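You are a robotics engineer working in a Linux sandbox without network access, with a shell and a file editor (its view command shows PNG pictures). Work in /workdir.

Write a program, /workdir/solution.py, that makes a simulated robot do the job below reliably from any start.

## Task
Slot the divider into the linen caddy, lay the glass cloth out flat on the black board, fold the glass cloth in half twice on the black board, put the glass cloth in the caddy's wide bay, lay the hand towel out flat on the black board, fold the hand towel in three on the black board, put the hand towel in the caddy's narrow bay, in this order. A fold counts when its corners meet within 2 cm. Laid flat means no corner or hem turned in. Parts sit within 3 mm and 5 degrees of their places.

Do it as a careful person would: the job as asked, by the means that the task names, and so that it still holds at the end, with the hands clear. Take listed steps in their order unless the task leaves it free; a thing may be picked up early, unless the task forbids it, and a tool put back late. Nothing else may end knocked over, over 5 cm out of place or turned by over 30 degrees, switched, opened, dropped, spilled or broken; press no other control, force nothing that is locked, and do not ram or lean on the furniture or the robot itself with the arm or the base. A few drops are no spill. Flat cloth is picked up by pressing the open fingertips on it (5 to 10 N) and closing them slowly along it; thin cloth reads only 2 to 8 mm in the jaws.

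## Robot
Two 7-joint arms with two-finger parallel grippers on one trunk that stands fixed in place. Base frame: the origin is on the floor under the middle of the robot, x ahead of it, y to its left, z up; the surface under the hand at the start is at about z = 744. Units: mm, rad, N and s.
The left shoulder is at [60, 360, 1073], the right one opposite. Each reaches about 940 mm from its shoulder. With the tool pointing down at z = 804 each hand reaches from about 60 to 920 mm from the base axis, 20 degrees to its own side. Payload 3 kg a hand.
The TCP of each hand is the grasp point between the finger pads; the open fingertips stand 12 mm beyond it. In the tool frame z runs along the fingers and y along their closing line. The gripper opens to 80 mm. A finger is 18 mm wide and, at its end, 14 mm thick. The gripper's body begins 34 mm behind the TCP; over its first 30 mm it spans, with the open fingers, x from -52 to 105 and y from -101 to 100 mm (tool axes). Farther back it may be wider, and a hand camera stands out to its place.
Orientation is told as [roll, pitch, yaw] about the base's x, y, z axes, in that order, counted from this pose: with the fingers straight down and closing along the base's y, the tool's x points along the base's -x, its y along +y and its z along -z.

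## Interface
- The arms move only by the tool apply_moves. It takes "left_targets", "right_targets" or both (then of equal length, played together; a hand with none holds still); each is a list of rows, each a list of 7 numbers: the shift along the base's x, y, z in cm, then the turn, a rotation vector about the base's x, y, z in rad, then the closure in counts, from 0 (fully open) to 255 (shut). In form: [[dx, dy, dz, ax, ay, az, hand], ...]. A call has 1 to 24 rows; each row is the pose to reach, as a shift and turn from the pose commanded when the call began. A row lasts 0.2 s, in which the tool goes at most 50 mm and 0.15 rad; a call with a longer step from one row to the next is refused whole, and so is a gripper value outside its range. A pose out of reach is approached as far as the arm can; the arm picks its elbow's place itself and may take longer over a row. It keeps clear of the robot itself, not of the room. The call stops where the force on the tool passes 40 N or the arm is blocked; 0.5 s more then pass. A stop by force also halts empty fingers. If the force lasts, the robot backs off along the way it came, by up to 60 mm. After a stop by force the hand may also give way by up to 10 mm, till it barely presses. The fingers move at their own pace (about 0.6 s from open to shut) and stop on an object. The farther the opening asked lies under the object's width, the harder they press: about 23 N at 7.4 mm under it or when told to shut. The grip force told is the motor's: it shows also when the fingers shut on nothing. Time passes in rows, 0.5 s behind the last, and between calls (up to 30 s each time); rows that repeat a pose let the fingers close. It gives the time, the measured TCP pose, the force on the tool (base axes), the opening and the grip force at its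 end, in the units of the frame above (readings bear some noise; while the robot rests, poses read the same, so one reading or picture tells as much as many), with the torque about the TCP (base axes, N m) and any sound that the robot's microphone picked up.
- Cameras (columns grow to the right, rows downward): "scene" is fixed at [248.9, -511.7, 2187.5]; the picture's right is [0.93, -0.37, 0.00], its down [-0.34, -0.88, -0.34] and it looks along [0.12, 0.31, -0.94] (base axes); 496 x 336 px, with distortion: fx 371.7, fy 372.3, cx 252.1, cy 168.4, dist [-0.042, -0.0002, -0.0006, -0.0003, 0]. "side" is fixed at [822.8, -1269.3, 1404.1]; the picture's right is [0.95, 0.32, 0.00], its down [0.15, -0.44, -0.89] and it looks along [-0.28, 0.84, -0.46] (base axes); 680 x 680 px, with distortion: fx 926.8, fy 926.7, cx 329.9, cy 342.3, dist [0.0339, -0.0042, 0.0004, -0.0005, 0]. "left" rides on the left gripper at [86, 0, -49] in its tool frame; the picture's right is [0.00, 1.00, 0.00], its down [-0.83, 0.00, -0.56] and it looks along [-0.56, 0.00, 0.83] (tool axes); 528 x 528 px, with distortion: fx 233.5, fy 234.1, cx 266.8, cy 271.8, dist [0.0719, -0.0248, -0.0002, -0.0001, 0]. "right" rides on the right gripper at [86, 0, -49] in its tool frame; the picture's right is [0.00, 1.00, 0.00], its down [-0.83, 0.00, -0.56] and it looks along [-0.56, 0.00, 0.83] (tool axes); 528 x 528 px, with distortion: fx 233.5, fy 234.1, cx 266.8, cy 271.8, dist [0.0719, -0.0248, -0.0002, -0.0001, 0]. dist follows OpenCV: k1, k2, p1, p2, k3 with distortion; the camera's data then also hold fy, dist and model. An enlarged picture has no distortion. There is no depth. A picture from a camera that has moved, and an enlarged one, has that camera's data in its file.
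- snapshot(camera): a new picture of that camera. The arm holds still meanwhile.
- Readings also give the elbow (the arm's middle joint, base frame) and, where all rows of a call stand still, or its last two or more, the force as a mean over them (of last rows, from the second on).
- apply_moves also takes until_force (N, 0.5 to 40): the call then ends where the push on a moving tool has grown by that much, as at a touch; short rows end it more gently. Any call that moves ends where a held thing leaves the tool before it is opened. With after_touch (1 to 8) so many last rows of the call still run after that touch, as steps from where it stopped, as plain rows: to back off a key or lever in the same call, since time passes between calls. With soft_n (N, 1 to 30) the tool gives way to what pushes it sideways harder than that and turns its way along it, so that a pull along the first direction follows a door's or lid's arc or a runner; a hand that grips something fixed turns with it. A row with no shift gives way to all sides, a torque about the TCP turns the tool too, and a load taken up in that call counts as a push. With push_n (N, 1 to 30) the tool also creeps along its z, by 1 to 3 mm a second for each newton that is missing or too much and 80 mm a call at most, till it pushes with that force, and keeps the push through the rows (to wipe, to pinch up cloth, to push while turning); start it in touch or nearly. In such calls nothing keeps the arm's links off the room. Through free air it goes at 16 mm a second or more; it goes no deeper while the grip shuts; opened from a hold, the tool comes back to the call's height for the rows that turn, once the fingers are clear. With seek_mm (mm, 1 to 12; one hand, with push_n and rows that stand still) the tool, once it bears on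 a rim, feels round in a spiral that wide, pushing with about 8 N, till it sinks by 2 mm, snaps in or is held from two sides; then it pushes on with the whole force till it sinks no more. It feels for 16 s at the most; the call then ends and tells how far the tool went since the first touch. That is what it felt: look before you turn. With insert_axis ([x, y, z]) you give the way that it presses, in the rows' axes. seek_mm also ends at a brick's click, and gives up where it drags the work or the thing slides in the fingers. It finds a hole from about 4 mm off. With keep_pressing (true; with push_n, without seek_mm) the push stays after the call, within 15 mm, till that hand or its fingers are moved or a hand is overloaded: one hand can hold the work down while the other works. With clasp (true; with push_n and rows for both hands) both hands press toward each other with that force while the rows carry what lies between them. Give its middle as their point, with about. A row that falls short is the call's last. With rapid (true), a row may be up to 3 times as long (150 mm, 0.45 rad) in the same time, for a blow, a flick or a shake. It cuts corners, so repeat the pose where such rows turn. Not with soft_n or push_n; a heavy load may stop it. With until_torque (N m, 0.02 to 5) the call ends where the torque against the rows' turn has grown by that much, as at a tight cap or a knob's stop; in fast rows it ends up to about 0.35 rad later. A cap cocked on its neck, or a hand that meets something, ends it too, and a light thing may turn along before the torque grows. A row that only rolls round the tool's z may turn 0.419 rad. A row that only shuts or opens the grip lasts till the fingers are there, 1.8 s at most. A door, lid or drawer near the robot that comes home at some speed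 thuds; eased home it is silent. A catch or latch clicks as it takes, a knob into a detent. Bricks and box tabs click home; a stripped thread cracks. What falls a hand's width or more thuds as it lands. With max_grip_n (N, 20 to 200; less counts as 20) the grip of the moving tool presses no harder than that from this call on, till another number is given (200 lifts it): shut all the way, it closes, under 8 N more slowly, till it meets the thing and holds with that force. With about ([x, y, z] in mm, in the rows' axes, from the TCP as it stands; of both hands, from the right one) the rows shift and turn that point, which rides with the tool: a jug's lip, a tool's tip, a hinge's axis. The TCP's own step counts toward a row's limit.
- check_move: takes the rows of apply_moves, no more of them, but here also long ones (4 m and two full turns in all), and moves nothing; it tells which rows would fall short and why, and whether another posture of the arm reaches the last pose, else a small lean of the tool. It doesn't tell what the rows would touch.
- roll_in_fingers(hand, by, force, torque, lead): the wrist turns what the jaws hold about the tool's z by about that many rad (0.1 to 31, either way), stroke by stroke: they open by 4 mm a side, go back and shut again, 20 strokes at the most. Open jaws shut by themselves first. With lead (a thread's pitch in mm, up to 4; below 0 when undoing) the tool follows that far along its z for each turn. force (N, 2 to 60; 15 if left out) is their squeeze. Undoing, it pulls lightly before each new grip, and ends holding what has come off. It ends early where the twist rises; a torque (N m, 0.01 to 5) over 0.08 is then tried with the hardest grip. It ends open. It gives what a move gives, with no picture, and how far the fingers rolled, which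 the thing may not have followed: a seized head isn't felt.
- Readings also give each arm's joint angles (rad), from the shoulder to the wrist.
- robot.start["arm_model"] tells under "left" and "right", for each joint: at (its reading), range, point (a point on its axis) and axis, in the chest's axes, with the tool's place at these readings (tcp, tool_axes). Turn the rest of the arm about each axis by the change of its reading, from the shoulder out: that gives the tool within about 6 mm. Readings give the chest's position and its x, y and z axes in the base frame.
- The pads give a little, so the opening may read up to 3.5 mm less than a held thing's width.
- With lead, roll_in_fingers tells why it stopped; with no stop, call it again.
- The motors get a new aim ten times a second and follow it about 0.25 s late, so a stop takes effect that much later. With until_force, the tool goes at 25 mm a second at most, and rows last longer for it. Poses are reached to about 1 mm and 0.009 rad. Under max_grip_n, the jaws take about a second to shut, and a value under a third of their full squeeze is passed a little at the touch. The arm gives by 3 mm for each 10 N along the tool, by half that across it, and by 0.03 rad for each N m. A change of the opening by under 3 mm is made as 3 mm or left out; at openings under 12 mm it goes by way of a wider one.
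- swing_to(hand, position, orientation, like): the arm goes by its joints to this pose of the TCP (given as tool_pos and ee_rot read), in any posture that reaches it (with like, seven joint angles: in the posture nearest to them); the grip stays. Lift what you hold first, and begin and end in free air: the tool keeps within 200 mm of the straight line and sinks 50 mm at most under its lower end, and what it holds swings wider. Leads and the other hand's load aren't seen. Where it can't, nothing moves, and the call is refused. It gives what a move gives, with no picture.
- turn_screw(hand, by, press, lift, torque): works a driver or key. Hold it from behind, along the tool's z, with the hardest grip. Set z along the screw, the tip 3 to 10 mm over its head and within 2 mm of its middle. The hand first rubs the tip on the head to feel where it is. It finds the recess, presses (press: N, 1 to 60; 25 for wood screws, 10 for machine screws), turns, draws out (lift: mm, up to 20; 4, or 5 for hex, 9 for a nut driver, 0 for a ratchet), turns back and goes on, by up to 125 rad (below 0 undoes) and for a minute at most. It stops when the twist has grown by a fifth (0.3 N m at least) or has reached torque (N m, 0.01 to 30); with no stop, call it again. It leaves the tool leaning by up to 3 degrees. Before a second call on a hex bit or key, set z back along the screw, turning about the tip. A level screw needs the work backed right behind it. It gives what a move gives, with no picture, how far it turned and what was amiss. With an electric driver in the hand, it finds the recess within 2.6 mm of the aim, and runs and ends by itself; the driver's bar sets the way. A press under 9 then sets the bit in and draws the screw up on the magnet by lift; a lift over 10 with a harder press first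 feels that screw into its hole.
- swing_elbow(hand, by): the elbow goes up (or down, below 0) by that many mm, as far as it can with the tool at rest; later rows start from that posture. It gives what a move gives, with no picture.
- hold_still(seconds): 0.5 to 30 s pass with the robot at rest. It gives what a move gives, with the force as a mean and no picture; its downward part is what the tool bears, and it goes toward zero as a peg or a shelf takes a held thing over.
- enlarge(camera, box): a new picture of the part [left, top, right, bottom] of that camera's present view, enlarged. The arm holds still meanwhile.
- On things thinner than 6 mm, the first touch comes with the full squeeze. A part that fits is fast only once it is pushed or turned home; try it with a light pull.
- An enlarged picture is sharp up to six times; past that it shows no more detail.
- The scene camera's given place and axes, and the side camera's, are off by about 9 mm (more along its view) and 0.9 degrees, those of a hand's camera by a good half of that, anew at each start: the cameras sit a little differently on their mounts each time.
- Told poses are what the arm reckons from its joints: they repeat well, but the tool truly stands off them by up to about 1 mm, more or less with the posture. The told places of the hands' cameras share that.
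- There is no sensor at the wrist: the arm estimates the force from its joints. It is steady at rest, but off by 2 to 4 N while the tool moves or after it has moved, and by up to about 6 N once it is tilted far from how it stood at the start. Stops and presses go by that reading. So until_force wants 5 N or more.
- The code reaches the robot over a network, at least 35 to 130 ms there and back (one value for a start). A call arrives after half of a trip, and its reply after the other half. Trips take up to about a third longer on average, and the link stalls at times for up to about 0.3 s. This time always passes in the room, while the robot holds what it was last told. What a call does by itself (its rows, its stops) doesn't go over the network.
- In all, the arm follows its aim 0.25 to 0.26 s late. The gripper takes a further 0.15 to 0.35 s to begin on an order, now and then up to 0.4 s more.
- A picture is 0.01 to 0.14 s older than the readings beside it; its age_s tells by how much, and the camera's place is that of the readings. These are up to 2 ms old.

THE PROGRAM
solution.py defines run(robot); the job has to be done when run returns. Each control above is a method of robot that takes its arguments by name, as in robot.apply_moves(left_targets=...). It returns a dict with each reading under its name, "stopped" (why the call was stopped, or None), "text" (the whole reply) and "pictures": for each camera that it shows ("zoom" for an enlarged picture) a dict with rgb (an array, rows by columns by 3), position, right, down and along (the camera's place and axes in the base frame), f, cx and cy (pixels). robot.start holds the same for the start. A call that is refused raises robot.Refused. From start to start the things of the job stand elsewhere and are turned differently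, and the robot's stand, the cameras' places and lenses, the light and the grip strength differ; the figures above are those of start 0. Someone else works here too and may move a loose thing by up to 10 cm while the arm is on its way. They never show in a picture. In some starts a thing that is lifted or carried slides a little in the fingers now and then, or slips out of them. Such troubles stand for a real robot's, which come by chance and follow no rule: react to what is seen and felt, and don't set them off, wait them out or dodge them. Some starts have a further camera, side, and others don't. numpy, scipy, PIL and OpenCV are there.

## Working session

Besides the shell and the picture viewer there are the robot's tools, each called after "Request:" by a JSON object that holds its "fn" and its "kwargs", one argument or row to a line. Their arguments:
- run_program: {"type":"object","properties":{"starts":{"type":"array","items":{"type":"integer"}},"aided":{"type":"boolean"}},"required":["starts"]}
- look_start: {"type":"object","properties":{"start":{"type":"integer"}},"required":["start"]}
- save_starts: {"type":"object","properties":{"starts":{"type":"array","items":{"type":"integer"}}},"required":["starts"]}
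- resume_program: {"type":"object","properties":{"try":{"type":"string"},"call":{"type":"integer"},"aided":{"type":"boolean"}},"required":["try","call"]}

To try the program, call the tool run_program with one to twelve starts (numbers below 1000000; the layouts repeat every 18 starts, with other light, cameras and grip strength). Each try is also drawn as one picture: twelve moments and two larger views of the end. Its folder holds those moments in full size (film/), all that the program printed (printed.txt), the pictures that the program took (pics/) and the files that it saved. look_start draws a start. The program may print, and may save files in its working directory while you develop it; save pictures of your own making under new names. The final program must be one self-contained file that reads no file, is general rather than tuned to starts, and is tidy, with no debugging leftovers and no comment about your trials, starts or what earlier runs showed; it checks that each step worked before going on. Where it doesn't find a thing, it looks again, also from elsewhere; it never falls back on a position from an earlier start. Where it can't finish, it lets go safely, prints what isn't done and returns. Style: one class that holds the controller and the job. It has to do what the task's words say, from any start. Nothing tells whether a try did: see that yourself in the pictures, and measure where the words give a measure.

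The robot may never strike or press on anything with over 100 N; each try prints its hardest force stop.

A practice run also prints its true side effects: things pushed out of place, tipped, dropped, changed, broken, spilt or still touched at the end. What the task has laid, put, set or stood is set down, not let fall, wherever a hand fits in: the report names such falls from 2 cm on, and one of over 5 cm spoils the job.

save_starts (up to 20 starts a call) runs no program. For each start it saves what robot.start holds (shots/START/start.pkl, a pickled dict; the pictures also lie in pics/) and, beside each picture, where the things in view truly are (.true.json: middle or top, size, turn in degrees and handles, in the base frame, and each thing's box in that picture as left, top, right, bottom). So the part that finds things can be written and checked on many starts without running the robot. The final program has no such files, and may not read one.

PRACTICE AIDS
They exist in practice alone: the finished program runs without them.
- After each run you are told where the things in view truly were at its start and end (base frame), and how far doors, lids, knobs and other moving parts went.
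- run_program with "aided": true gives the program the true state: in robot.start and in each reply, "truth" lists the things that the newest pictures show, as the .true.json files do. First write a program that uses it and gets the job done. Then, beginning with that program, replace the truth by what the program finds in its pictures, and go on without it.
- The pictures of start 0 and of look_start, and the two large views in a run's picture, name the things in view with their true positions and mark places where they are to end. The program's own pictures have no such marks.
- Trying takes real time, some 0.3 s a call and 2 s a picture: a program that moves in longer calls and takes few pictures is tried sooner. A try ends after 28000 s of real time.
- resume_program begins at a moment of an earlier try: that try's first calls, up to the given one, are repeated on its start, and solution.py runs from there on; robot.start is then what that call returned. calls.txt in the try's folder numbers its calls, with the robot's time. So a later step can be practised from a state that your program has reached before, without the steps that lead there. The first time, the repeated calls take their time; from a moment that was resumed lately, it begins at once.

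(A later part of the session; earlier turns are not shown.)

```bash
cd /workdir && cat src/e_pinch.py src/i_job.py src/z_run.py src/dev.py
```

```text
    # ------------------------------------------------------------------ pinching cloth

    def surface(self, nip):
        """The height of what lies under the higher of the two fingers."""
        return self.level(nip.fingers(), 9.0)

    def nips(self, cloth, outline, tip, toward=(0.0, 0.0)):
        """The ways to pinch a tip of the cloth; toward is where the other hand will hold it."""
        inward = unit(tip.edges[0] + tip.edges[1])
        nips = []
        if tip.square > 0.4:
            for along, across in (tip.edges, tip.edges[::-1]):
                nip = Nip.at_edge(tip.at + (HEM_INSET + tip.blunt) * along, across, cloth.bite + 5 * tip.misses, cloth.layer)
                nips.append(nip._replace(cost=0.7 * tip.misses))
        for skew in (0.0, 0.4, -0.4, 0.8, -0.8):
            closing = heading(angle_of(inward) + np.pi / 2 + skew)
            cost = 0.5 * abs(skew) + 2.0 * (tip.square > 0.4)
            for depth in (32.0, 24.0):
                low, high = outline.span(tip.at + depth * inward, closing)
                if high - low < 68:
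                    at = tip.at + depth * inward + (low + high) / 2 * closing
                    nips.append(Nip(at, closing, min(high - low + 24, 80.0), 0.0, cost + 0.5 * tip.misses, True))
                    break
            if high - low > 50:
                nips.append(Nip(tip.at + 36 * inward, closing, 54.0, 0.0, cost + 0.3))
        for nip in nips:
            crowded = self.heap is not None and self.heap.outside(nip.fingers()).min() < 25
            stepped = self.board.outside(nip.fingers()).prod() < 0
            yield nip._replace(cost=nip.cost + 8.0 * crowded + 1.2 * stepped + 0.7 * (nip.closing @ toward) ** 2)

    def pinch_stances(self, nips, thickness):
        """Every set of poses in which the hands can make these nips, each with how awkward it is."""
        points = {h: at_height(nip.at, self.surface(nip) + thickness) for h, nip in nips.items()}
        dips = {h: lean_toward(nip.dip * nip.closing) for h, nip in nips.items()}
        for yaws in product(*(self.yaws(h, nip.at, angle_of(nip.closing) - np.pi / 2) for h, nip in nips.items())):
            poses = self.stance(points, dict(zip(nips, yaws)), dips)
            if poses:
                yield sum(nips[h].cost + 2 * np.linalg.norm(poses[h].lean - dips[h]) for h in nips), poses

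    def holds(self, hand):
        return self.opening[hand] == 0 and self.width(hand) > 0.45

    @staticmethod
    def over(nips, poses, height):
        """The poses with the open fingertips a height over their nips."""
        return {h: p._replace(at=p.at + (height + 9 * np.linalg.norm(p.lean)) * UP, opening=nips[h].opening)
                for h, p in poses.items()}

    def bear(self, hands, rows=3):
        """Let the fingertips sink till they press on something."""
        for _ in range(5):
            if min(map(self.push, hands)) > 4.5 and min(self.sunk[h] for h in hands) > 0:
                return
            self.apply({h: self.in_place(h, [self.opening[h]] * rows) for h in hands}, push_n=PINCH_PUSH)

    def press(self, nips, poses, slack):
        """Press the open fingertips down, from slack mm over the poses on.

        False if the hands haven't got there; two hands then keep farther apart the next time.
        """
        if self.move([self.over(nips, poses, slack + 12), self.over(nips, poses, slack)], 30.0) == "fell short":
            self.arm_room += 12.0 * (len(poses) > 1)
            self.log("PRESS FELL SHORT", self.arm_room, self.state["text"][:200])
            self.move([self.shifted(poses, 100 * UP)])
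            return False
        self.bear(poses, int(4 + slack / 3))
        return True

    def skimming_tilts(self, nips):
        """Feel how thick the hems are; returns by how much each hand must dip for its finger behind to skim the board."""
        def dip(hand):
            return self.axes(hand)[2, 1] * np.sign(self.axes(hand)[:2, 1] @ nips[hand].closing)

        def level(hand, ahead):
            return fingertips(self.pose(hand))[2] + ahead * dip(hand)

        floors = {h: level(h, -nip.opening / 2 - FINGER) for h, nip in nips.items() if nip.dip}
        if floors:
            self.apply({h: self.in_place(h, [nips[h].opening] * 3, lean_toward((0.2 * nips[h].dip - dip(h)) * nips[h].closing))
                        for h in floors}, push_n=PINCH_PUSH)
            self.bear(floors)
        steps = {h: level(h, nips[h].opening / 2) - floor for h, floor in floors.items()}
        self.log("felt", {h: (round(floors[h] - self.surface(nips[h]), 1), round(steps[h], 1)) for h in steps})
        return {h: (step - SKIM) / (nips[h].opening + FINGER) - dip(h) for h, step in steps.items()}

    def pinch(self, nips, poses, slack, lift):
        """Press the open fingertips down, close them along the cloth and lift.

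        Fingers that stand on the bare board are eased off it, as they would jam.
        Returns whether every hand holds; if not, all have let go again.
        """
        if not self.press(nips, poses, slack):
            return False
        tilts = self.skimming_tilts(nips)
        eased = {h: [(self.tcp(h) + 0.8 * UP, self.axes(h), gap) for gap in [nip.opening] * 2 + [0.0] * 2]
                 for h, nip in nips.items() if nip.astride}
        if eased:
            self.apply(eased)
        pressed = {h: self.in_place(h, [nip.opening] * 2 + [0.0] * 2, lean_toward(tilts.get(h, 0.0) * nip.closing))
                   for h, nip in nips.items() if not nip.astride}
        if pressed:
            self.apply(pressed, push_n=PINCH_PUSH)
        if max(map(self.width, poses)) > 20:
            self.grip(poses, [0.0])
        self.log("pinched", [(h, nips[h].dip > 0, fingertips(self.pose(h))[2] - self.surface(nips[h]), self.width(h), self.state[h + "_finger_force"], self.force(h)[2]) for h in poses])
        stopped = self.move([self.shifted(poses, lift)])
        self.log("lifted", [self.width(h) for h in poses])
        if not stopped and all(map(self.holds, poses)):
            return True
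        self.put_back(nips, poses)
        return False

    def put_back(self, nips, poses):
        """Lower whatever has been pinched up to where it lay, and let go."""
        if any(map(self.holds, poses)):
            self.move([{h: p._replace(at=p.at + at_height(-4 * nips[h].closing * (nips[h].dip > 0), 5)) for h, p in poses.items()}], 24.0)
        self.let_go(poses)

    def shifted(self, hands, shift):
        """The stage in which hands have moved on by a shift without turning."""
        return {h: self.pose(h)._replace(at=self.tcp(h) + shift) for h in hands}

    def let_go(self, hands, away=(0.0, 0.0), opening=60.0):
        """Open the fingers and draw them off the cloth; a leaning hand rises as they part."""
        rise = max(abs(self.axes(h)[2, 1]) for h in hands) * opening / 2
        if rise > 3:
            self.grip(hands, [max(map(self.width, hands)) + 14])
            self.move([self.shifted(hands, at_height(0.5 * np.asarray(away), rise))])
        self.grip(hands, [opening])
        self.move([self.shifted(hands, at_height(away, height)) for height in (28, 110)])

    @staticmethod
    def raised(poses, opening):
        """The poses raised so that the lower finger of a leaning hand keeps the height of the fingertips' middle."""
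        return {h: p._replace(at=p.at + abs(tool_axes(p.yaw, p.lean)[2, 1]) * (opening / 2 + FINGER) * UP) for h, p in poses.items()}

    def lay_hem(self, way, tilted, opening, stroked, pressed=False):
        """Let go of a hem that stands upright under both hands, stroke it over forward and, if asked, press it down.

        The fingers open when they are so far ahead and down as tilted says, and go on to stroked.
        """
        def stage(ahead, down):
            poses = self.stance({h: fingertips(pose) + at_height(ahead * way, -down) for h, pose in start.items()},
                                {h: pose.yaw for h, pose in start.items()})
            return self.raised(poses or self.shifted(HANDS, 0.0), opening - 2 * FINGER)

        start = {h: self.pose(h) for h in HANDS}
        self.move([stage(*tilted)], 12.0)
        self.dbg("tilted")
        self.grip(HANDS, [opening])
        self.dbg("opened")
        self.move([stage(*stroked)], 12.0)
        self.dbg("stroked")
        if pressed:
            self.bear(HANDS)
        self.move([self.shifted(HANDS, height * UP) for height in (28, 110)])

    def slide(self, start, goal, thickness):
        """Press on a thing, the fingers along its second side, and slide it from one footprint to another."""
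        swing, options = wrap(goal.yaw - start.yaw), []
        for hand in HANDS:
            nips = {hand: Nip(start.middle, start.axes[1], 70.0)}
            for cost, poses in self.pinch_stances(nips, thickness):
                end = self.stance({hand: at_height(goal.middle, fingertips(poses[hand])[2])},
                                  {hand: poses[hand].yaw + swing}, {hand: np.zeros(3)})
                if end:
                    options.append((cost + 2 * np.linalg.norm(end[hand].lean) + 0.05 * abs(end[hand].yaw), hand, nips, poses, end))
        if not options:
            raise Trouble("what has to be slid lies out of reach")
        _, hand, nips, poses, end = min(options, key=lambda option: option[0])
        if not self.travel(self.over(nips, poses, 70)) and self.press(nips, poses, 7.0):
            sunk = (poses[hand].at - self.tcp(hand))[2] + self.sunk[hand]
            self.move([{hand: end[hand]._replace(at=end[hand].at - sunk * UP)}], 20.0, push_n=PINCH_PUSH - 1)
            self.log("slid", fingertips(self.pose(hand)), self.force(hand))
            self.move([self.shifted([hand], 100 * UP)])

    # ------------------------------------------------------------------ the job

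    def release(self):
        """Park the empty hands, and set down whatever the others still hold."""
        holding = list(filter(self.holds, HANDS))
        for hand in set(HANDS).difference(holding):
            if self.tcp(hand)[2] < TRAVEL_Z:
                self.let_go([hand])
            if holding:
                self.move([{hand: self.rest_pose(hand)}])
        if holding:
            self.set_down(holding)

    def put_away(self, cloth, done):
        """Spread, fold and stow a cloth, beginning anew if a step has gone wrong; done counts the steps that hold."""
        near, before = None, len(done)
        for attempt in range(self.rounds):
            del done[before:]
            self.arm_room = ARM_GAP
            try:
                outline, first = self.spread(cloth, near)
                done.append("spread")
                near = outline.middle
                if self.fold(cloth, outline, first, attempt % 3 < 2):
                    packet = self.fold_again(cloth, first.after)
                    done.append("folded")
                    self.stow(cloth, packet)
                    done.append("stowed")
                    return
            except (Trouble, self.robot.Refused) as trouble:
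                self.log("TROUBLE", trouble)
                near = None
                self.release()
        raise Trouble("the %s has been tried %d times" % (cloth.name, attempt + 1))

    def work(self):
        done = []
        try:
            self.find_workplace()
            self.fit_divider()
            done.append("fitted")
            for cloth in (GLASS_CLOTH, HAND_TOWEL):
                self.heap = None
                self.put_away(cloth, done)
            self.travel({})
        except (Trouble, self.robot.Refused) as trouble:
            print("Stopped because %s. Not done: %s." % (trouble, "; ".join(STEPS[len(done):])))
            self.release()
            self.travel({})


def run(robot):
    LinenJob(robot).work()

import time, pickle, traceback, json
SX=[565.0,598.6,427.3,406.1,672.8,473.4,507.5,462.2,483.9,519.6,600.4,652.7,624.2,567.9,403.9,617.8,408.6,547.0]
np.set_printoptions(precision=1,suppress=True,linewidth=200)
CAP=[1e9]
class Spy:
    def __init__(s,robot):
        s.r=robot;s.start=robot.start;s.Refused=robot.Refused;s.truth={};s.n=0;s.t0=time.time();s.t=robot.start.get('time_s',0);s.f=open('log.txt','w');s.g=open('texts.txt','w');s.last=robot.start;s.note(robot.start)
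    def note(s,o):
        for x in o.get('truth') or []: s.truth[x['name']]=x
        if 'time_s' in o: s.t=o['time_s'];s.last=o
    def log(s,*a): print('[%d %.0f|%.0f]'%(s.n,s.t,time.time()-s.t0),*a,file=s.f,flush=True)
    def __getattr__(s,name):
        def call(**kw):
            if time.time()-s.t0>CAP[0]: raise TimeoutError
            o=getattr(s.r,name)(**kw);s.n+=1;s.note(o)
            print('#',s.n,name,{k:(v if 'targets' not in k else (len(v),np.round(v[-1],2).tolist())) for k,v in kw.items()},'\n',o['text'],file=s.g,flush=True)
            for n in('glass cloth','hand towel'):
                if n in s.truth: print('T',n,s.truth[n]['own_corners'],file=s.g,flush=True)
            if o.get('stopped'): s.log('STOPPED',o['stopped'])
            for c,p in (o.get('pictures') or {}).items():
                q=dict(p);q['rgb']=cv2.imencode('.png',p['rgb'][:,:,::-1])[1]
                pickle.dump(dict(pic=q,cam=kw.get('camera'),truth=s.truth,state={k:v for k,v in s.last.items() if k not in('pictures','truth','text','arm_model')},extra=s.extra()),open('p%04d.pkl'%s.n,'wb'))
            return o
        return call
class Dev(LinenJob):
    def __init__(s,robot):
        spy=Spy(robot);spy.extra=lambda:{k:(tuple(v) if isinstance(v,tuple) else v) for k,v in vars(s).items() if k in('mount','board','caddy','table','slot','tint','heap')}
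        if 'arm_model' not in robot.start:
            spy.start=dict(robot.hold_still(seconds=.5));spy.note(spy.start);spy.start['arm_model']={h:{'point':[[60,360*SIDE[h],0]]} for h in HANDS}
        super().__init__(spy);s.log=spy.log;s.T=spy.truth
        s.k=int(np.argmin(np.abs(np.array(SX)-spy.start['left_tool_pos'][0])))
    fine=False;pulls=(6.,6.);flipcost=.8;more=1.;tries=7;rounds=3;leeway=40;cur='glass cloth';sidepics=()
    def dbg(s,tag,**kw):
        if tag in('tilted','opened','stroked'):
            if not s.fine:return
            s.robot.enlarge(camera='right',box=[264-130,375-130,264+130,375+130])
        t=s.T.get(s.cur)
        s.log('DBG',tag,{k:(round(v,2) if isinstance(v,float) else v) for k,v in kw.items() if k not in('outline','tips','nips','cloth','corners')},*( (np.array(t['own_corners']).astype(int).tolist(),t['lies_open']) if t else ()))
        pickle.dump(dict(tag=tag,n=s.robot.n,truth=t,**kw),open('d%04d_%s.pkl'%(s.robot.n,tag.replace(' ','_')),'wb'))
        if tag in s.sidepics:
            hs=[h for h in HANDS if s.opening[h]==0] or HANDS;c=np.mean([s.tcp(h) for h in hs],0)
            s.zoom(c-[0,0,(c[2]-BOARD_Z)/4],max(130,.6*(c[2]-BOARD_Z),np.linalg.norm(s.tcp(hs[0])-c)+50))
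    def put_away(s,c,d): s.cur=c.name;return super().put_away(c,d)
    def restore(s):
        s.robot.snapshot(camera='scene');b=[v for k,v in s.T.items() if 'board' in k][0];b=np.array((b.get('top') or b.get('middle') or b.get('centre'))[:2])
        for k,v in min(CTXS,key=lambda c:np.linalg.norm(b-c['board'][0])).items():
            if isinstance(v,tuple): v=Frame(np.array(v[0]),v[1],np.array(v[2]))
            elif isinstance(v,dict): v={a:np.array(b) for a,b in v.items()}
            setattr(s,k,v)
        s.tint=s.tint or {c:np.ones(3) for c in('left','right','scene')};s.slot=s.slot or 23.
        for h in HANDS:
            s.opening[h]=0. if s.width(h)<16 else s.width(h)
    def zoom(s,at,r=110,cam='side'):
        try:
            if not hasattr(s,'sv'): s.sv=View(s.robot.snapshot(camera=cam)['pictures'][cam])
            s.enlarged(cam,s.sv,np.array([at[:2],at[:2]]),np.array([at[2]-r*.6,at[2]+r*.3]),r)
        except Exception: pass
    def jaws(s,hs=HANDS,r=95):
        for h in hs: s.robot.enlarge(camera=h,box=[264-r,375-r,264+r,375+r])
    def own(s,n): return np.array(s.T[n]['own_corners'])
def run(robot):
    j=Exp(robot)
    try: j.main()
    except Exception: j.log('EXC',traceback.format_exc())
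    j.log('END')
def _see(s,tag,pic=True):
    if not pic: s.robot.snapshot(camera='scene')
    else:
        hs=s.watch;c=np.mean([s.tcp(h) for h in hs],0);s.zoom(at_height(c,min(c[2],790)),70 if len(hs)==1 else np.linalg.norm(s.tcp(hs[0])-c)+30)
    s.dbg('see',what=tag,at=[fingertips(s.pose(h)).round() for h in HANDS])
Dev.see=_see;Dev.watch=HANDS
```

```bash
cd /workdir && cat src/f_spread.py src/h_stow.py; python3 t14.py | tail -40
```

```text
    # ------------------------------------------------------------------ spreading

    def room(self, xy, overhang=25.0):
        """How far points are from the caddy, the other cloth and from hanging too far over the table's edge."""
        gaps = [overhang - self.table.outside(xy), self.caddy.outside(xy)]
        return np.min(gaps + [self.heap.outside(xy) - 30] if self.heap else gaps, axis=0)

    def strain(self, hand, xy):
        """How far points on the table lie outside the ring in which a hand works upright."""
        span = np.linalg.norm(xy - self.shoulder[hand][:2], axis=-1)
        return np.maximum(span - 760, 0) + np.maximum(305 - span, 0)

    def pair_strain(self, left, right):
        """The same for both hands at once, and how far each is in the way of the other's arm."""
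        total = 0.0
        for hand, own, other in (("left", left, right), ("right", right, left)):
            arm = own - self.shoulder[hand][:2]
            wrist = own - 220 * arm / np.linalg.norm(arm, axis=-1, keepdims=True)
            total += self.strain(hand, own) + 0.5 * np.maximum(190 - np.linalg.norm(other - wrist, axis=-1), 0)
        return total

    def plan_place(self, depth, width, final):
        """Where to lay a sheet: its first side leads away from the robot, and each hand reaches its two corners.

        A final place has to be on the board; at any other, one of the sheet's ends should suit both hands.
        """
        ticks = np.linspace(-1, 1, 41) * (100 if final else 200)
        middles = self.board.world(np.stack(np.meshgrid(ticks, ticks), -1).reshape(-1, 1, 2))
        best = None
        for turned in np.arange(-14, 17) * 0.05:
            sheet = Frame(np.zeros(2), self.board.yaw + turned, np.array([depth, width]))
            corners = middles + sheet.corners()
            grips = middles + sheet._replace(size=sheet.size - (16, 2 * HEM_INSET)).corners()
            rim = np.concatenate([corners, (corners + np.roll(corners, 1, axis=1)) / 2], axis=1)
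            overhang = self.board.outside(corners)
            room = np.concatenate([self.room(rim), self.room(corners[:, ::3] - 60 * sheet.axes[0], np.inf) + 30], axis=1)
            strain = np.concatenate([self.strain("right", grips[:, :2]), self.strain("left", grips[:, 2:])], axis=1)
            cost = ((strain ** 2).sum(axis=1) / 80 + 0.3 * np.maximum(60 - room, 0).max(axis=1)
                    + 0.03 * np.linalg.norm(middles[:, 0] - self.board.middle, axis=1))
            if final:
                cost += (0.02 * np.maximum(overhang + 35, 0) ** 2 + 10 * np.maximum(overhang + 18, 0)).sum(axis=1)
                cost += 30 * abs(turned - 0.05) + 3 * np.maximum(np.abs(self.board.local(corners[:, ::3])[..., 1]) - 175, 0).sum(axis=1)
            else:
                cost += 0.002 * (np.maximum(overhang + 25, 0) ** 2).sum(axis=1) + 2 * np.maximum(50 - room, 0).sum(axis=1)
                cost += np.min([self.pair_strain(grips[:, a], grips[:, a ^ 1]) for a in range(4)], axis=0) + 8 * abs(turned)
            if best is None or cost.min() < best[0]:
                best = cost.min(), sheet._replace(middle=middles[np.argmin(cost), 0])
        return best[1]

    def plan_trail(self, hand, length):
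        """Where one hand starts and ends drawing the cloth out, so that each end comes to lie by one hand."""
        ticks = np.arange(-300, 301, 20.0)
        middles = self.board.world(np.stack(np.meshgrid(ticks, ticks), -1).reshape(-1, 1, 2))
        best = None
        for turned in np.arange(0, 8) * 0.1:
            way = SIDE[hand] * normal_of(heading(self.board.yaw + turned))
            line = middles + np.linspace(-length / 2, length / 2, 7)[:, None] * way
            start = line[:, 0] - 70 * way
            cost = (self.strain(hand, line[:, -1]) + self.strain(OTHER[hand], line[:, 0])
                    + 3 * np.maximum(np.linalg.norm(start - self.shoulder[hand][:2], axis=1) - 840, 0)
                    + np.maximum(150 - self.room(line), 0).sum(axis=1) / 2 + np.maximum(50 - self.room(start), 0)
                    + 0.2 * np.linalg.norm(middles[:, 0] - self.board.middle, axis=1) + 20 * turned)
            k = np.argmin(cost)
            if best is None or cost[k] < best[0]:
                best = cost[k], start[k], line[k, -1]
        return best[1:]

    def set_down(self, hands, away=(0.0, 0.0)):
        """Let go; what still hangs from the hands is first taken over the board and lowered onto it."""
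        if any(self.holds(h) and self.tcp(h)[2] > BOARD_Z + 80 for h in hands):
            shift = at_height(self.board.middle - np.mean([self.tcp(h)[:2] for h in hands], axis=0), 0.0)
            self.move([{h: Pose(self.tcp(h) + shift) for h in hands},
                       {h: Pose(at_height(self.tcp(h) + shift, RIM_Z - 10)) for h in hands}], 35.0)
        self.let_go(hands, away)

    def trail(self, cloth, hand):
        """Lift the cloth by the tip that a hand holds and draw it out, so that a corner trails; returns where to."""
        length = np.hypot(cloth.long, cloth.short) - 20
        start, end = self.plan_trail(hand, length)
        top, pose = BOARD_Z + length + 20, self.pose(hand)
        twist = np.clip(pose.yaw - self.bearing(hand, pose.at), -1.2, 1.2)
        points = [at_height(0.8 * pose.at[:2] + 0.2 * start, top - 100), at_height(start, top), at_height(start, top - 40),
                  at_height(end + 0.15 * (start - end), BOARD_Z + 70), at_height(end, BOARD_Z + 22)]
        self.move([{hand: Pose(at, self.bearing(hand, at) + twist)} for at in points], 42.0)
        self.set_down([hand], 15 * unit(end - start))
        return end + unit(start - end) * length / 2

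    def fetch(self, cloth, outline):
        """Take a cloth out of the caddy by the part that is farthest from its edges and the walls; returns where to."""
        hand, ring = self.hand_for(self.caddy.middle), outline.points.astype(np.float32)
        spots = [bay.world(np.array(share) * (bay.size / 2 - (75, 25))) for bay in map(self.bay, (GLASS_CLOTH, HAND_TOWEL))
                 for share in product(np.linspace(-1, 1, 7), repeat=2)]
        nips = {hand: Nip(max(spots, key=lambda xy: cv2.pointPolygonTest(ring, xy.tolist(), True)), self.caddy.axes[0], 70.0)}
        for _, poses in sorted(self.pinch_stances(nips, 10.0), key=lambda option: option[0])[:1]:
            if not self.travel(self.over(nips, poses, 90)) and self.pinch(nips, poses, 40.0, 160 * UP):
                return self.trail(cloth, hand)
        return outline.middle

    def clear_heap(self):
        """Slide the waiting cloth to the left if it lies on the board; True if so."""
        overlap = self.board.size[1] / 2 - self.board.local(self.heap.world(self.heap.size / 2 * ROUND))[:, 1].min()
        if overlap > 25:
            start = self.heap._replace(yaw=self.bearing("left", self.heap.middle))
            self.slide(start, start._replace(middle=start.middle + (overlap + 90) * self.board.axes[1]), 12.0)
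        return overlap > 25

    def plan_single(self, cloth, outline, tips):
        """How one hand best takes the tip that is likeliest a corner: the tip, its nip and the pose."""
        options = [((0.4 + tip.square + 0.5 * (tip.angle < 1.3) + 0.003 * np.linalg.norm(tip.at - outline.middle))
                    * np.exp(-0.3 * tip.misses - 0.25 * cost - 0.03 * abs(poses[hand].yaw - self.bearing(hand, tip.at))
                             - 0.002 * self.strain(hand, self.board.middle)), [tip], {hand: nip}, poses)
                   for tip in tips for nip in self.nips(cloth, outline, tip) for hand in HANDS
                   for cost, poses in self.pinch_stances({hand: nip}, cloth.layer)]
        if not options:
            raise Trouble("no part of the %s can be pinched" % cloth.name)
        return max(options, key=lambda option: option[0])[1:]

    def held_stance(self, points, yaws):
        """A stance for hands that hold cloth, with yaws as near to the wanted ones as the wrists allow."""
        twists = {h: SIDE[h] * (yaws[h] - self.bearing(h, points[h])) for h in points}
        return self.stance(points, {h: yaws[h] + SIDE[h] * (np.clip(twists[h], YAW_RANGE[0] + 0.05, YAW_RANGE[1] - 0.05) - twists[h])
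                                    for h in points})

    def plan_hang(self, poses, stretch, place, low):
        """The stages from two pinches up till the cloth hangs free, those that lay it on a place, and their cost.

        It is laid along the place's first side, and dragged a little as it touches, which turns its lowest hem out.
        The fingertips end so low over the board.
        """
        first = {h: fingertips(poses[h])[:2] for h in HANDS}
        centre, across = (first["left"] + first["right"]) / 2, first["left"] - first["right"]
        swing = wrap(wrap(place.yaw, np.pi) + np.pi / 2 - angle_of(across))
        drop, end = place.size[0] - HEM_LIP, place.size[0] / 2 - HEM_LIP

        def stage(middle, z, share=1.0):
            half = (np.linalg.norm(across) + share * stretch) / 2 * heading(angle_of(across) + share * swing)
            return self.held_stance({h: at_height(middle + SIDE[h] * half, BOARD_Z + z) for h in HANDS},
                                    {h: poses[h].yaw + share * swing for h in HANDS})

        for drag in (100.0, 75.0, 50.0, 30.0, 10.0):
            touch = end - drop - drag - 10
            start = place.world([(touch - 25, side * place.size[1] / 2) for side in (1, -1)])
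            if (start[:, 0].min() > NEAREST_X and all(np.linalg.norm(xy - self.shoulder[h][:2]) > 240 for h, xy in product(HANDS, start))
                    and stage(start.mean(axis=0), drop + 30) and stage(place.world((touch, 0)), drop)):
                break
        up = [stage(centre + share * (start.mean(axis=0) - centre), rise * (drop + 30), share)
              for share, rise in ((0.0, 0.25), (0.15, 0.65), (0.4, 0.9), (0.7, 1.0), (1.0, 1.0))]
        down = [stage(place.world((x, 0)), z)
                for x, z in ((touch, drop), (touch + 45 + drag, drop - 45), (end - 40, low + 28), (end, low))]
        if not all(up + down):
            return None, None, np.inf
        wrung = max(abs(poses[h].yaw + swing - last[h].yaw) for h in HANDS for last in down)
        return up, down, 1.5 * wrung + 0.3 * abs(swing) + (100 - drag) / 200

    def plan_pair(self, cloth, outline, tips, length, place):
        """How to hang the cloth by two tips that are at most a length apart, and lay it on a place; or None."""
        choices = []
        for left, right in (tips, tips[::-1]):
            across = unit(left.at - right.at)
            if abs(wrap(angle_of(across) - np.pi / 2)) < 2.0:
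                choices += [({"left": a, "right": b}, across) for a in self.nips(cloth, outline, left, -across)
                            for b in self.nips(cloth, outline, right, across)]
        slack = np.clip(length - np.linalg.norm(tips[0].at - tips[1].at), 0, 15)
        best, oblong = None, outline.is_oblong(cloth)
        for nips, across in sorted(choices, key=lambda choice: sum(nip.cost for nip in choice[0].values())):
            if best and sum(nip.cost for nip in nips.values()) > best.cost - 0.3:
                break
            gathered = sum(0.3 * nip.opening * abs(nip.closing @ across) for nip in nips.values())
            ahead = (outline.middle - tips[0].at) @ normal_of(across) < 0
            lays = [(place, ahead or not oblong)] + [(place.facing(place.yaw + np.pi), False)] * int(ahead and oblong)
            for (cost, poses), (lay, flips) in product(self.pinch_stances(nips, cloth.layer), lays):
                cost += self.flipcost * (flips and oblong) + max(60 - self.arm_gap(poses), 0) / 40
                if best is None or cost < best.cost:
                    up, down, awkward = self.plan_hang(poses, slack - gathered, lay, (HEM_FOOT if flips else 4) + 0.7 * cloth.layer)
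                    if up and (best is None or cost + awkward < best.cost):
                        best = Hang(cost + awkward, tips, nips, poses, up, down, lay, flips)
        return best

    def hang_out(self, cloth, plan):
        """Lift the cloth by what the two hands hold and lay it down; returns where it is then."""
        self.move(plan.up)
        if all(map(self.holds, HANDS)):
            self.dbg("taut")
            self.move(plan.down, 34.0)
        holding = [h for h in HANDS if self.holds(h)]
        if len(holding) == 1 and self.tcp(holding[0])[2] > TRAVEL_Z:
            self.move([{OTHER[holding[0]]: self.rest_pose(OTHER[holding[0]])}])
            return self.trail(cloth, holding[0])
        way, again = plan.place.axes[0], min(count_near(self.held, tip.at) for tip in plan.tips)
        self.held = list(plan.place.corners()[1:3]) * (1 + again)
        where = (self.tcp("left") + self.tcp("right"))[:2] / 2 - 0.45 * plan.place.size[0] * way
        self.log("laid", plan.place, [(self.width(h), np.linalg.norm(self.pose(h).lean)) for h in HANDS])
        if self.tcp("left")[2] > RIM_Z or not plan.flips:
            self.set_down(HANDS)
        elif all(abs(self.axes(h)[:2, 1] @ way) > 0.7 for h in HANDS):
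            self.lay_hem(way, (12.0, 4.0), 19.0, (33.0, 12.0))
        else:
            self.move([self.shifted(HANDS, at_height(10 * way, -10))])
            self.set_down(HANDS, 12 * way)
        return where if holding else None

    def flat_corners(self, cloth, outline):
        """The cloth's corners if it lies flat with all its corners and hems out, else None."""
        corners, blunt = outline.corners(self.board.yaw)
        sides = side_lengths(corners)
        errors = sides - np.roll([cloth.long, cloth.short] * 2, int(sides[0] < sides[1]))
        skew = np.linalg.norm(corners[0] - corners[2]) - np.linalg.norm(corners[1] - corners[3])
        self.log("flat?", errors, skew, blunt, outline.strays(corners), outline.area / cloth.long / cloth.short, self.board.outside(outline.points).max())
        if (-16 < errors.min() and errors.max() < 18 and abs(skew) < 20 and blunt < 7 and outline.strays(corners) < 18
                and outline.area > 0.95 * cloth.long * cloth.short):
            return corners
        return None

    def likely_hems(self, cloth, outline, tips):
        """Pairs of tips that a whole, uncovered hem seems to join: (likelihood, the two tips, the hem's length)."""
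        oblong = outline.is_oblong(cloth)

        def corner_like(tip):
            least = 0.6 if tip.angle < 1.4 else 0.35 if tip.angle < 1.8 else 0.25 if oblong else 0.08
            return (least + (1 - least) * tip.square) * np.exp(-0.3 * tip.misses)

        for one, two in combinations(tips, 2):
            for length in (cloth.short, cloth.long):
                error = np.linalg.norm(one.at - two.at) - length
                leeway = 20 if error > 0 else 14 + 24 * (2 - one.square - two.square)
                odds = corner_like(one) * corner_like(two) * np.exp(-(error / leeway) ** 2)
                if odds > 0.02:
                    shown = trace_edge(outline.view, one.at, two.at, BOARD_Z + cloth.layer, 8)[1]
                    odds *= np.exp(-np.sum(~shown) / 6)
                    if odds > (0.02 if oblong else 0.1):
                        yield odds, (one, two), length

    def best_hang(self, cloth, outline, pairs):
        """The most promising way to hang the cloth, of pairs as likely_hems gives them; or None."""
        places, best = {}, (0.0, None)
        for odds, tips, length in sorted(pairs, key=lambda pair: -pair[0]):
            if odds > best[0]:
                if length not in places:
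                    places[length] = self.plan_place(cloth.long if length == cloth.short else cloth.short, min(length, cloth.long + 50),
                                                     length == cloth.short)
                plan = self.plan_pair(cloth, outline, tips, length, places[length])
                self.log("option", odds, [t.at for t in tips], length, plan and plan.cost)
                if plan and odds * np.exp(-0.15 * plan.cost) > best[0]:
                    best = odds * np.exp(-0.15 * plan.cost), plan
        return best[1]

    def spread(self, cloth, near=None):
        """Lay a cloth out flat on the board, where it can be folded; returns its outline and the first fold.

        A heap is drawn out by one tip and then stretched between its two ends, which bares a hem. Hung by the
        corners of a bare hem, the cloth falls open; the last time, that is a short hem.
        """
        shunned, trailed, most_open, stalled = [], False, 0.0, 0
        for attempt in range(self.tries):
            outline = self.find_cloth(cloth, near)
            if self.heap and attempt % 3 == 0 and self.clear_heap():
                continue
            corners = self.flat_corners(cloth, outline)
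            tips = [tip._replace(misses=count_near(shunned, tip.at)) for tip in outline.tips(outline.is_oblong(cloth))
                    if self.caddy.outside(tip.at) > 15]
            if not tips or self.caddy.outside(outline.middle) < 0:
                near, trailed, most_open = self.fetch(cloth, outline), True, 0.0
                continue
            self.dbg("look", outline=outline.points, tips=[(t.at, unit(t.edges[0] + t.edges[1]), t.square) for t in tips], cloth=cloth.name)
            if corners is not None and self.board.outside(outline.points).max() < 0:
                plan = self.plan_fold(cloth, np.roll(corners, np.argmax(side_lengths(corners)), axis=0), 2)
                self.log("first fold", plan and plan.cost)
                if plan:
                    return outline, plan
            share = outline.area / (cloth.long * cloth.short)
            stalled = 0 if share > min(1.05 * most_open, 0.8) else stalled + 1
            most_open = max(most_open, share)
            stale, lengthy = (0.35, 0.15) if outline.is_oblong(cloth) else (0.5, 0.5)
            pairs = [(odds * lengthy ** (length == cloth.long) * stale ** sum(count_near(self.held, tip.at) for tip in pair), pair, length)
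                     for odds, pair, length in self.likely_hems(cloth, outline, tips) if stalled < 2]
            if trailed:
                ends = sorted(combinations(tips, 2), key=lambda p: -np.linalg.norm(p[0].at - p[1].at) - 25 * (p[0].square + p[1].square))
                pairs += [(odds, pair, np.hypot(cloth.long, cloth.short)) for odds, pair in zip((0.2, 0.12), ends)]
            hang = self.best_hang(cloth, outline, pairs)
            tried, nips, poses = hang[1:4] if hang else self.plan_single(cloth, outline, tips)
            self.dbg("pair", nips={h: tuple(n) for h, n in nips.items()})
            if self.travel(self.over(nips, poses, 70)) or not self.pinch(nips, poses, 4.0 if share > 0.7 else 9.0,
                                                                         (30 if hang else 100) * UP):
                shunned, near = shunned + [tip.at for tip in tried], outline.middle
            elif hang:
                shunned, near, trailed = [], self.hang_out(cloth, hang), False
            else:
                shunned, self.held, near, trailed, most_open = [], [], self.trail(cloth, *nips), True, 0.0
        raise Trouble("the %s would not lie flat" % cloth.name)

    # ------------------------------------------------------------------ stowing

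    def bay(self, cloth):
        """The floor of the wide bay for the glass cloth, of the narrow one for the towel."""
        side = np.sign(self.slot) * (-1 if cloth is GLASS_CLOTH else 1)
        inner = CADDY_SIZE / 2 - CADDY_WALL
        near, far = self.slot + side * DIVIDER_SIZE[1] / 2, side * inner[1]
        return Frame(self.caddy.world((0, (near + far) / 2)), self.caddy.yaw, np.array([2 * inner[0], abs(far - near)]))

    def laying_stages(self, hand, cloth, length, way, yaw):
        """The stages that lay a hanging packet along its bay, in about a direction; None if they are out of reach."""
        bay = self.bay(cloth).facing(angle_of(way))
        yaw, drop = yaw + wrap(bay.yaw - angle_of(way)), length - RIDGE + 10
        end = min(length / 2, bay.size[0] / 2 - 39)
        foot, low = end - drop - 10, cloth.layers * cloth.layer
        path = (foot, drop + 90), (foot, drop + 8), (foot + 55, drop - 25), (end - 20, low + 28), (end, low)
        stages = [self.stance({hand: at_height(bay.world((x, 0)), CADDY_FLOOR_Z + z)}, {hand: yaw}) for x, z in path]
        return stages if all(stages) else None

    def plan_carry(self, cloth, packet, bite=RIDGE):
        """How to take a folded cloth by an end that has only hems and lay it in its bay; None if it can't be done."""
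        hand, length, options = self.hand_for(self.caddy.middle), packet.size[0], []
        thickness = 0.7 * cloth.layers * cloth.layer
        for held in [packet] + [packet.facing(packet.yaw + np.pi)] * (cloth is HAND_TOWEL):
            nips = {hand: Nip.at_edge(held.world((length / 2, 0)), -held.axes[0], bite, thickness + 1, 8.0)}
            for cost, poses in self.pinch_stances(nips, thickness):
                up = [self.stance({hand: at_height(held.world((x, 0)), z)}, {hand: poses[hand].yaw}) for x, z in
                      ((length / 2 - 17, BOARD_Z + 10), (length / 2 - 87, BOARD_Z + 110), (-0.25 * length, RIM_Z + length - 20))]
                for way, laps in product(np.outer((1, -1), self.caddy.axes[0]), (-1, 0, 1)):
                    swing = wrap(angle_of(way) - held.yaw) + 2 * np.pi * laps
                    down = abs(swing) < 4 and all(up) and self.laying_stages(hand, cloth, length, way, poses[hand].yaw + swing)
                    if down:
                        leans = sum(np.linalg.norm(stage[hand].lean) for stage in up + down + down[-1:] * 3)
                        options.append(Carry(cost + 0.15 * abs(swing) + leans / 2, held, nips, poses, up, way, poses[hand].yaw + swing))
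        return min(options, key=lambda plan: plan.cost, default=None)

    def take_packet(self, cloth, plan):
        """Pinch up a packet's end and lift it; False, with the packet lying as before, if too little is held."""
        (hand,), out = plan.nips, plan.packet.axes[0]
        if not self.pinch(plan.nips, plan.poses, 7.0, at_height(-16 * out, 50)):
            return False
        self.dbg("peeled", w=self.width(hand))
        if self.width(hand) > 0.5 * cloth.layers * cloth.layer:
            return True
        self.move(plan.up[:1], 20.0)
        self.open_ridge(hand, out)
        return False

    def open_ridge(self, hand, way):
        """Let go of a ridge at a packet's end: the finger at the hems stays, and the other draws the cloth back flat."""
        self.grip([hand], [0.0] * 3, push_n=3.0)
        pose, width = self.pose(hand), self.width(hand)
        self.dbg("carry", z=fingertips(pose)[2], f=self.force(hand))
        stages = [{hand: pose._replace(at=pose.at - at_height(gap / 2 * way, 0.5), opening=min(width + gap, 80.0))}
                  for gap in np.linspace(10, RIDGE, 7)]
        self.move(stages[:1] * 2)
        self.move(stages[1:])
        self.dbg("carry", z=fingertips(pose)[2], f=self.force(hand))
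        self.move([self.shifted([hand], 100 * UP)])

    def lay_packet(self, cloth, plan):
        """Carry the packet over its bay, follow the caddy if that has been moved, and lay the packet down."""
        (hand,), length = plan.nips, plan.packet.size[0]
        stages = self.laying_stages(hand, cloth, length, plan.way, plan.yaw)
        self.move(plan.up[1:], 30.0)
        for _ in range(3):
            self.move(stages[:1], 30.0)
            if not self.holds(hand):
                raise Trouble("the %s has slipped" % cloth.name)
            view = self.picture(hand)
            caddy, support = fit_box(view, self.caddy, (110.0, 40.0, 10.0, 4.0), CADDY_LOOKS)
            self.dbg("carry", w=self.width(hand), shift=caddy.middle - self.caddy.middle, support=support.tolist())
            if support.max(axis=1).min() < 8 or np.abs(caddy.corners() - self.caddy.corners()).max() < 9:
                break
            self.caddy = caddy
            stages = self.laying_stages(hand, cloth, length, plan.way, plan.yaw) or stages
        self.go(stages[1:], 20.0)
        self.open_ridge(hand, plan.way)

    def check_stowed(self, cloth, packet):
        """Make sure that the packet lies within its bay and has kept its shape."""
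        self.find_caddy()
        bay = self.bay(cloth)
        outline = Outline.find(self.look_along(self.hand_for(bay.middle), bay), cloth, self.table, self.caddy, cloth.layers)
        self.dbg("stowed", over=outline and bay.outside(outline.points).max(), size=outline and Frame.around(outline.points, bay.yaw).size, was=packet.size, area=outline and outline.area / packet.size.prod())
        if outline is None or bay.outside(outline.points).max() > 16 or not 0.85 < outline.area / packet.size.prod() < 1.2:
            raise Trouble("the %s doesn't lie folded in its bay" % cloth.name)

    def stow(self, cloth, packet):
        """Put a folded cloth into its bay; how much of its end is taken changes from one try to the next."""
        size = packet.size
        for attempt, more in enumerate((2, 10, 6) * 3):
            self.find_caddy()
            outline, corners = self.measure(cloth, packet._replace(size=size).facing(packet.yaw + np.pi / 2), cloth.layers)
            packet = Frame.through(corners).facing(packet.yaw)
            plan = self.plan_carry(cloth, packet, RIDGE + more)
            if plan is None or self.board.outside(corners).max() > -5:
                toward = self.board.world(np.clip(self.board.local(self.caddy.middle), (0, -60), 60))
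                packet = self.shove(cloth, packet, cloth.layers, toward, lambda goal: self.plan_carry(cloth, goal))
            elif self.approach(cloth, outline, plan, attempt % 3 < 2) and self.take_packet(cloth, plan):
                self.lay_packet(cloth, plan)
                return self.check_stowed(cloth, packet)
        raise Trouble("the folded %s can't be taken up whole" % cloth.name)
(525, 28)
  g [0 0]0.05 0.3 0.4 0.3 0.2 [6 0]0.05 (-) shove1.2 2nd 1.2 [-64  -5]2.78 gap49 lean[0.19 0.11] carry 0.2 carry 0.2 4.4s
  h [0 0]0.05 0.0 -0.0 0.0 0.0 [38  1]0.05 (-0.0) 2nd -0.0 [-7  0]-3.09 gap95 lean[0.1 0.1] carry 0.2 carry 0.2 0.6s
(675, -22)
  g [-25  20]0.00 0.6 0.4 0.2 0.2 [-31  19]-3.14 (-) shove1.5 2nd 1.1 [-124   29]3.02 gap53 lean[0.13 0.13] carry 0.2 carry 0.2 3.4s
  h [-55   0]0.05 0.0 0.2 0.0 0.0 [-53   0]-3.09 (1.0) 2nd 1.0 [-7  2]0.05 gap95 lean[0.1 0.1] carry 0.2 carry 0.2 0.5s
(625, -272)
  g [-20  30]0.05 0.8 0.9 0.4 0.5 [-26  29]-3.09 (-) shove1.4 2nd 2.2 [-3 66]-0.07 gap53 lean[0.13 0.13] carry 0.2 carry 0.2 4.5s
  h [-25  15]0.45 1.3 1.9 1.3 1.2 [-26  14]0.45 (2.0) 2nd 2.0 [-67  -5]-2.69 gap56 lean[0.13 0.13] carry 0.2 carry 0.2 2.7s
(525, -222)
  g [5 5]0.10 0.5 0.5 1.0 0.4 [11  5]0.10 (-) shove1.4 2nd 1.2 [-68  79]3.12 gap53 lean[0.13 0.13] carry 0.2 carry 0.2 4.9s
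  h [ 0 30]0.05 0.1 0.1 0.0 0.0 [38 31]0.05 (-0.0) 2nd -0.0 [-7 29]-3.09 gap71 lean[0.1 0.1] carry 0.2 carry 0.2 1.1s
(575, -22)
  g [0 0]0.05 0.3 0.9 0.3 0.2 [6 0]0.05 (-) shove1.2 2nd 1.1 [-104   44]2.78 gap53 lean[0.13 0.13] carry 0.2 carry 0.2 3.8s
  h [0 0]0.05 0.0 0.0 0.0 0.0 [38  1]0.05 (0.0) 2nd 0.0 [-7  0]-3.09 gap95 lean[0.1 0.1] carry 0.2 carry 0.2 0.9s
(625, 28)
  g [-25 -19]0.00 0.4 1.1 0.7 0.3 [-58 -20]0.00 (-) shove-1.5 2nd 1.1 [-124  -35]-3.02 gap53 lean[0.13 0.13] carry 0.2 carry 0.2 3.6s
  h [-30 -10]0.05 0.0 0.2 0.0 0.0 [ 8 -8]0.05 (-0.0) 2nd -0.0 [-37 -10]-3.09 gap95 lean[0.1 0.1] carry 0.2 carry 0.2 0.8s
(575, -322)
  g [-5 15]0.15 0.6 -- 0.9 1.1 [27 19]-2.99 (-) shove-1.7 2nd 1.8 [-118   79]3.12 gap63 lean[0.26 0.1 ] carry 0.2 carry 0.2 5.0s
  h [-25  15]0.40 1.1 1.6 1.3 1.3 [-26  14]0.40 (2.0) 2nd 2.0 [-68  -3]-2.74 gap53 lean[0.13 0.13] carry 0.2 carry 0.2 2.2s
(525, -72)
  g [5 0]0.05 0.3 0.4 0.3 0.2 [11  0]0.05 (-) shove-1.5 2nd 1.1 [-67  45]-2.97 gap53 lean[0.13 0.13] carry 0.2 carry 0.2 4.4s
  h [0 0]0.05 0.0 0.0 0.0 0.0 [38  1]0.05 (0.0) 2nd 0.0 [-7  0]-3.09 gap93 lean[0.1 0.1] carry 0.2 carry 0.2 0.8s
(525, -372)
  g [-5 15]0.15 0.7 -- 1.0 -- AttributeError("'NoneType' object has no attribute 'after'") 1.0s
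  h [-25  15]0.40 1.2 1.6 1.3 1.9 [-100  -16]0.40 (-) shove0.0 2nd 1.5 [-46  11]-2.74 gap49 lean[0.13 0.13] carry 0.2 carry 0.2 4.9s
(625, -222)
  g [-20  30]0.05 0.6 0.8 0.4 0.5 [-66  27]-3.09 (-) shove-1.4 2nd 1.8 [ 4 67]0.17 gap47 lean[0.13 0.13] carry 0.2 carry 0.2 4.2s
  h [-55  60]0.05 0.3 0.2 0.0 0.1 [-93  58]-3.09 (0.2) 2nd 0.2 [-47  60]0.05 gap86 lean[0.1 0.1] carry 0.2 carry 0.2 1.2s
(525, -272)
  g [ 0 10]0.15 0.5 0.6 1.2 0.5 [-32   5]0.15 (-) shove1.4 2nd 1.2 [-68  74]-3.11 gap53 lean[0.13 0.13] carry 0.2 carry 0.2 4.9s
  h [-10  45]0.10 0.2 0.8 0.3 0.0 [-51  40]0.10 (0.8) 2nd 0.8 [-96  36]-3.04 gap60 lean[0.1 0.1] carry 0.2 carry 0.2 1.6s
```

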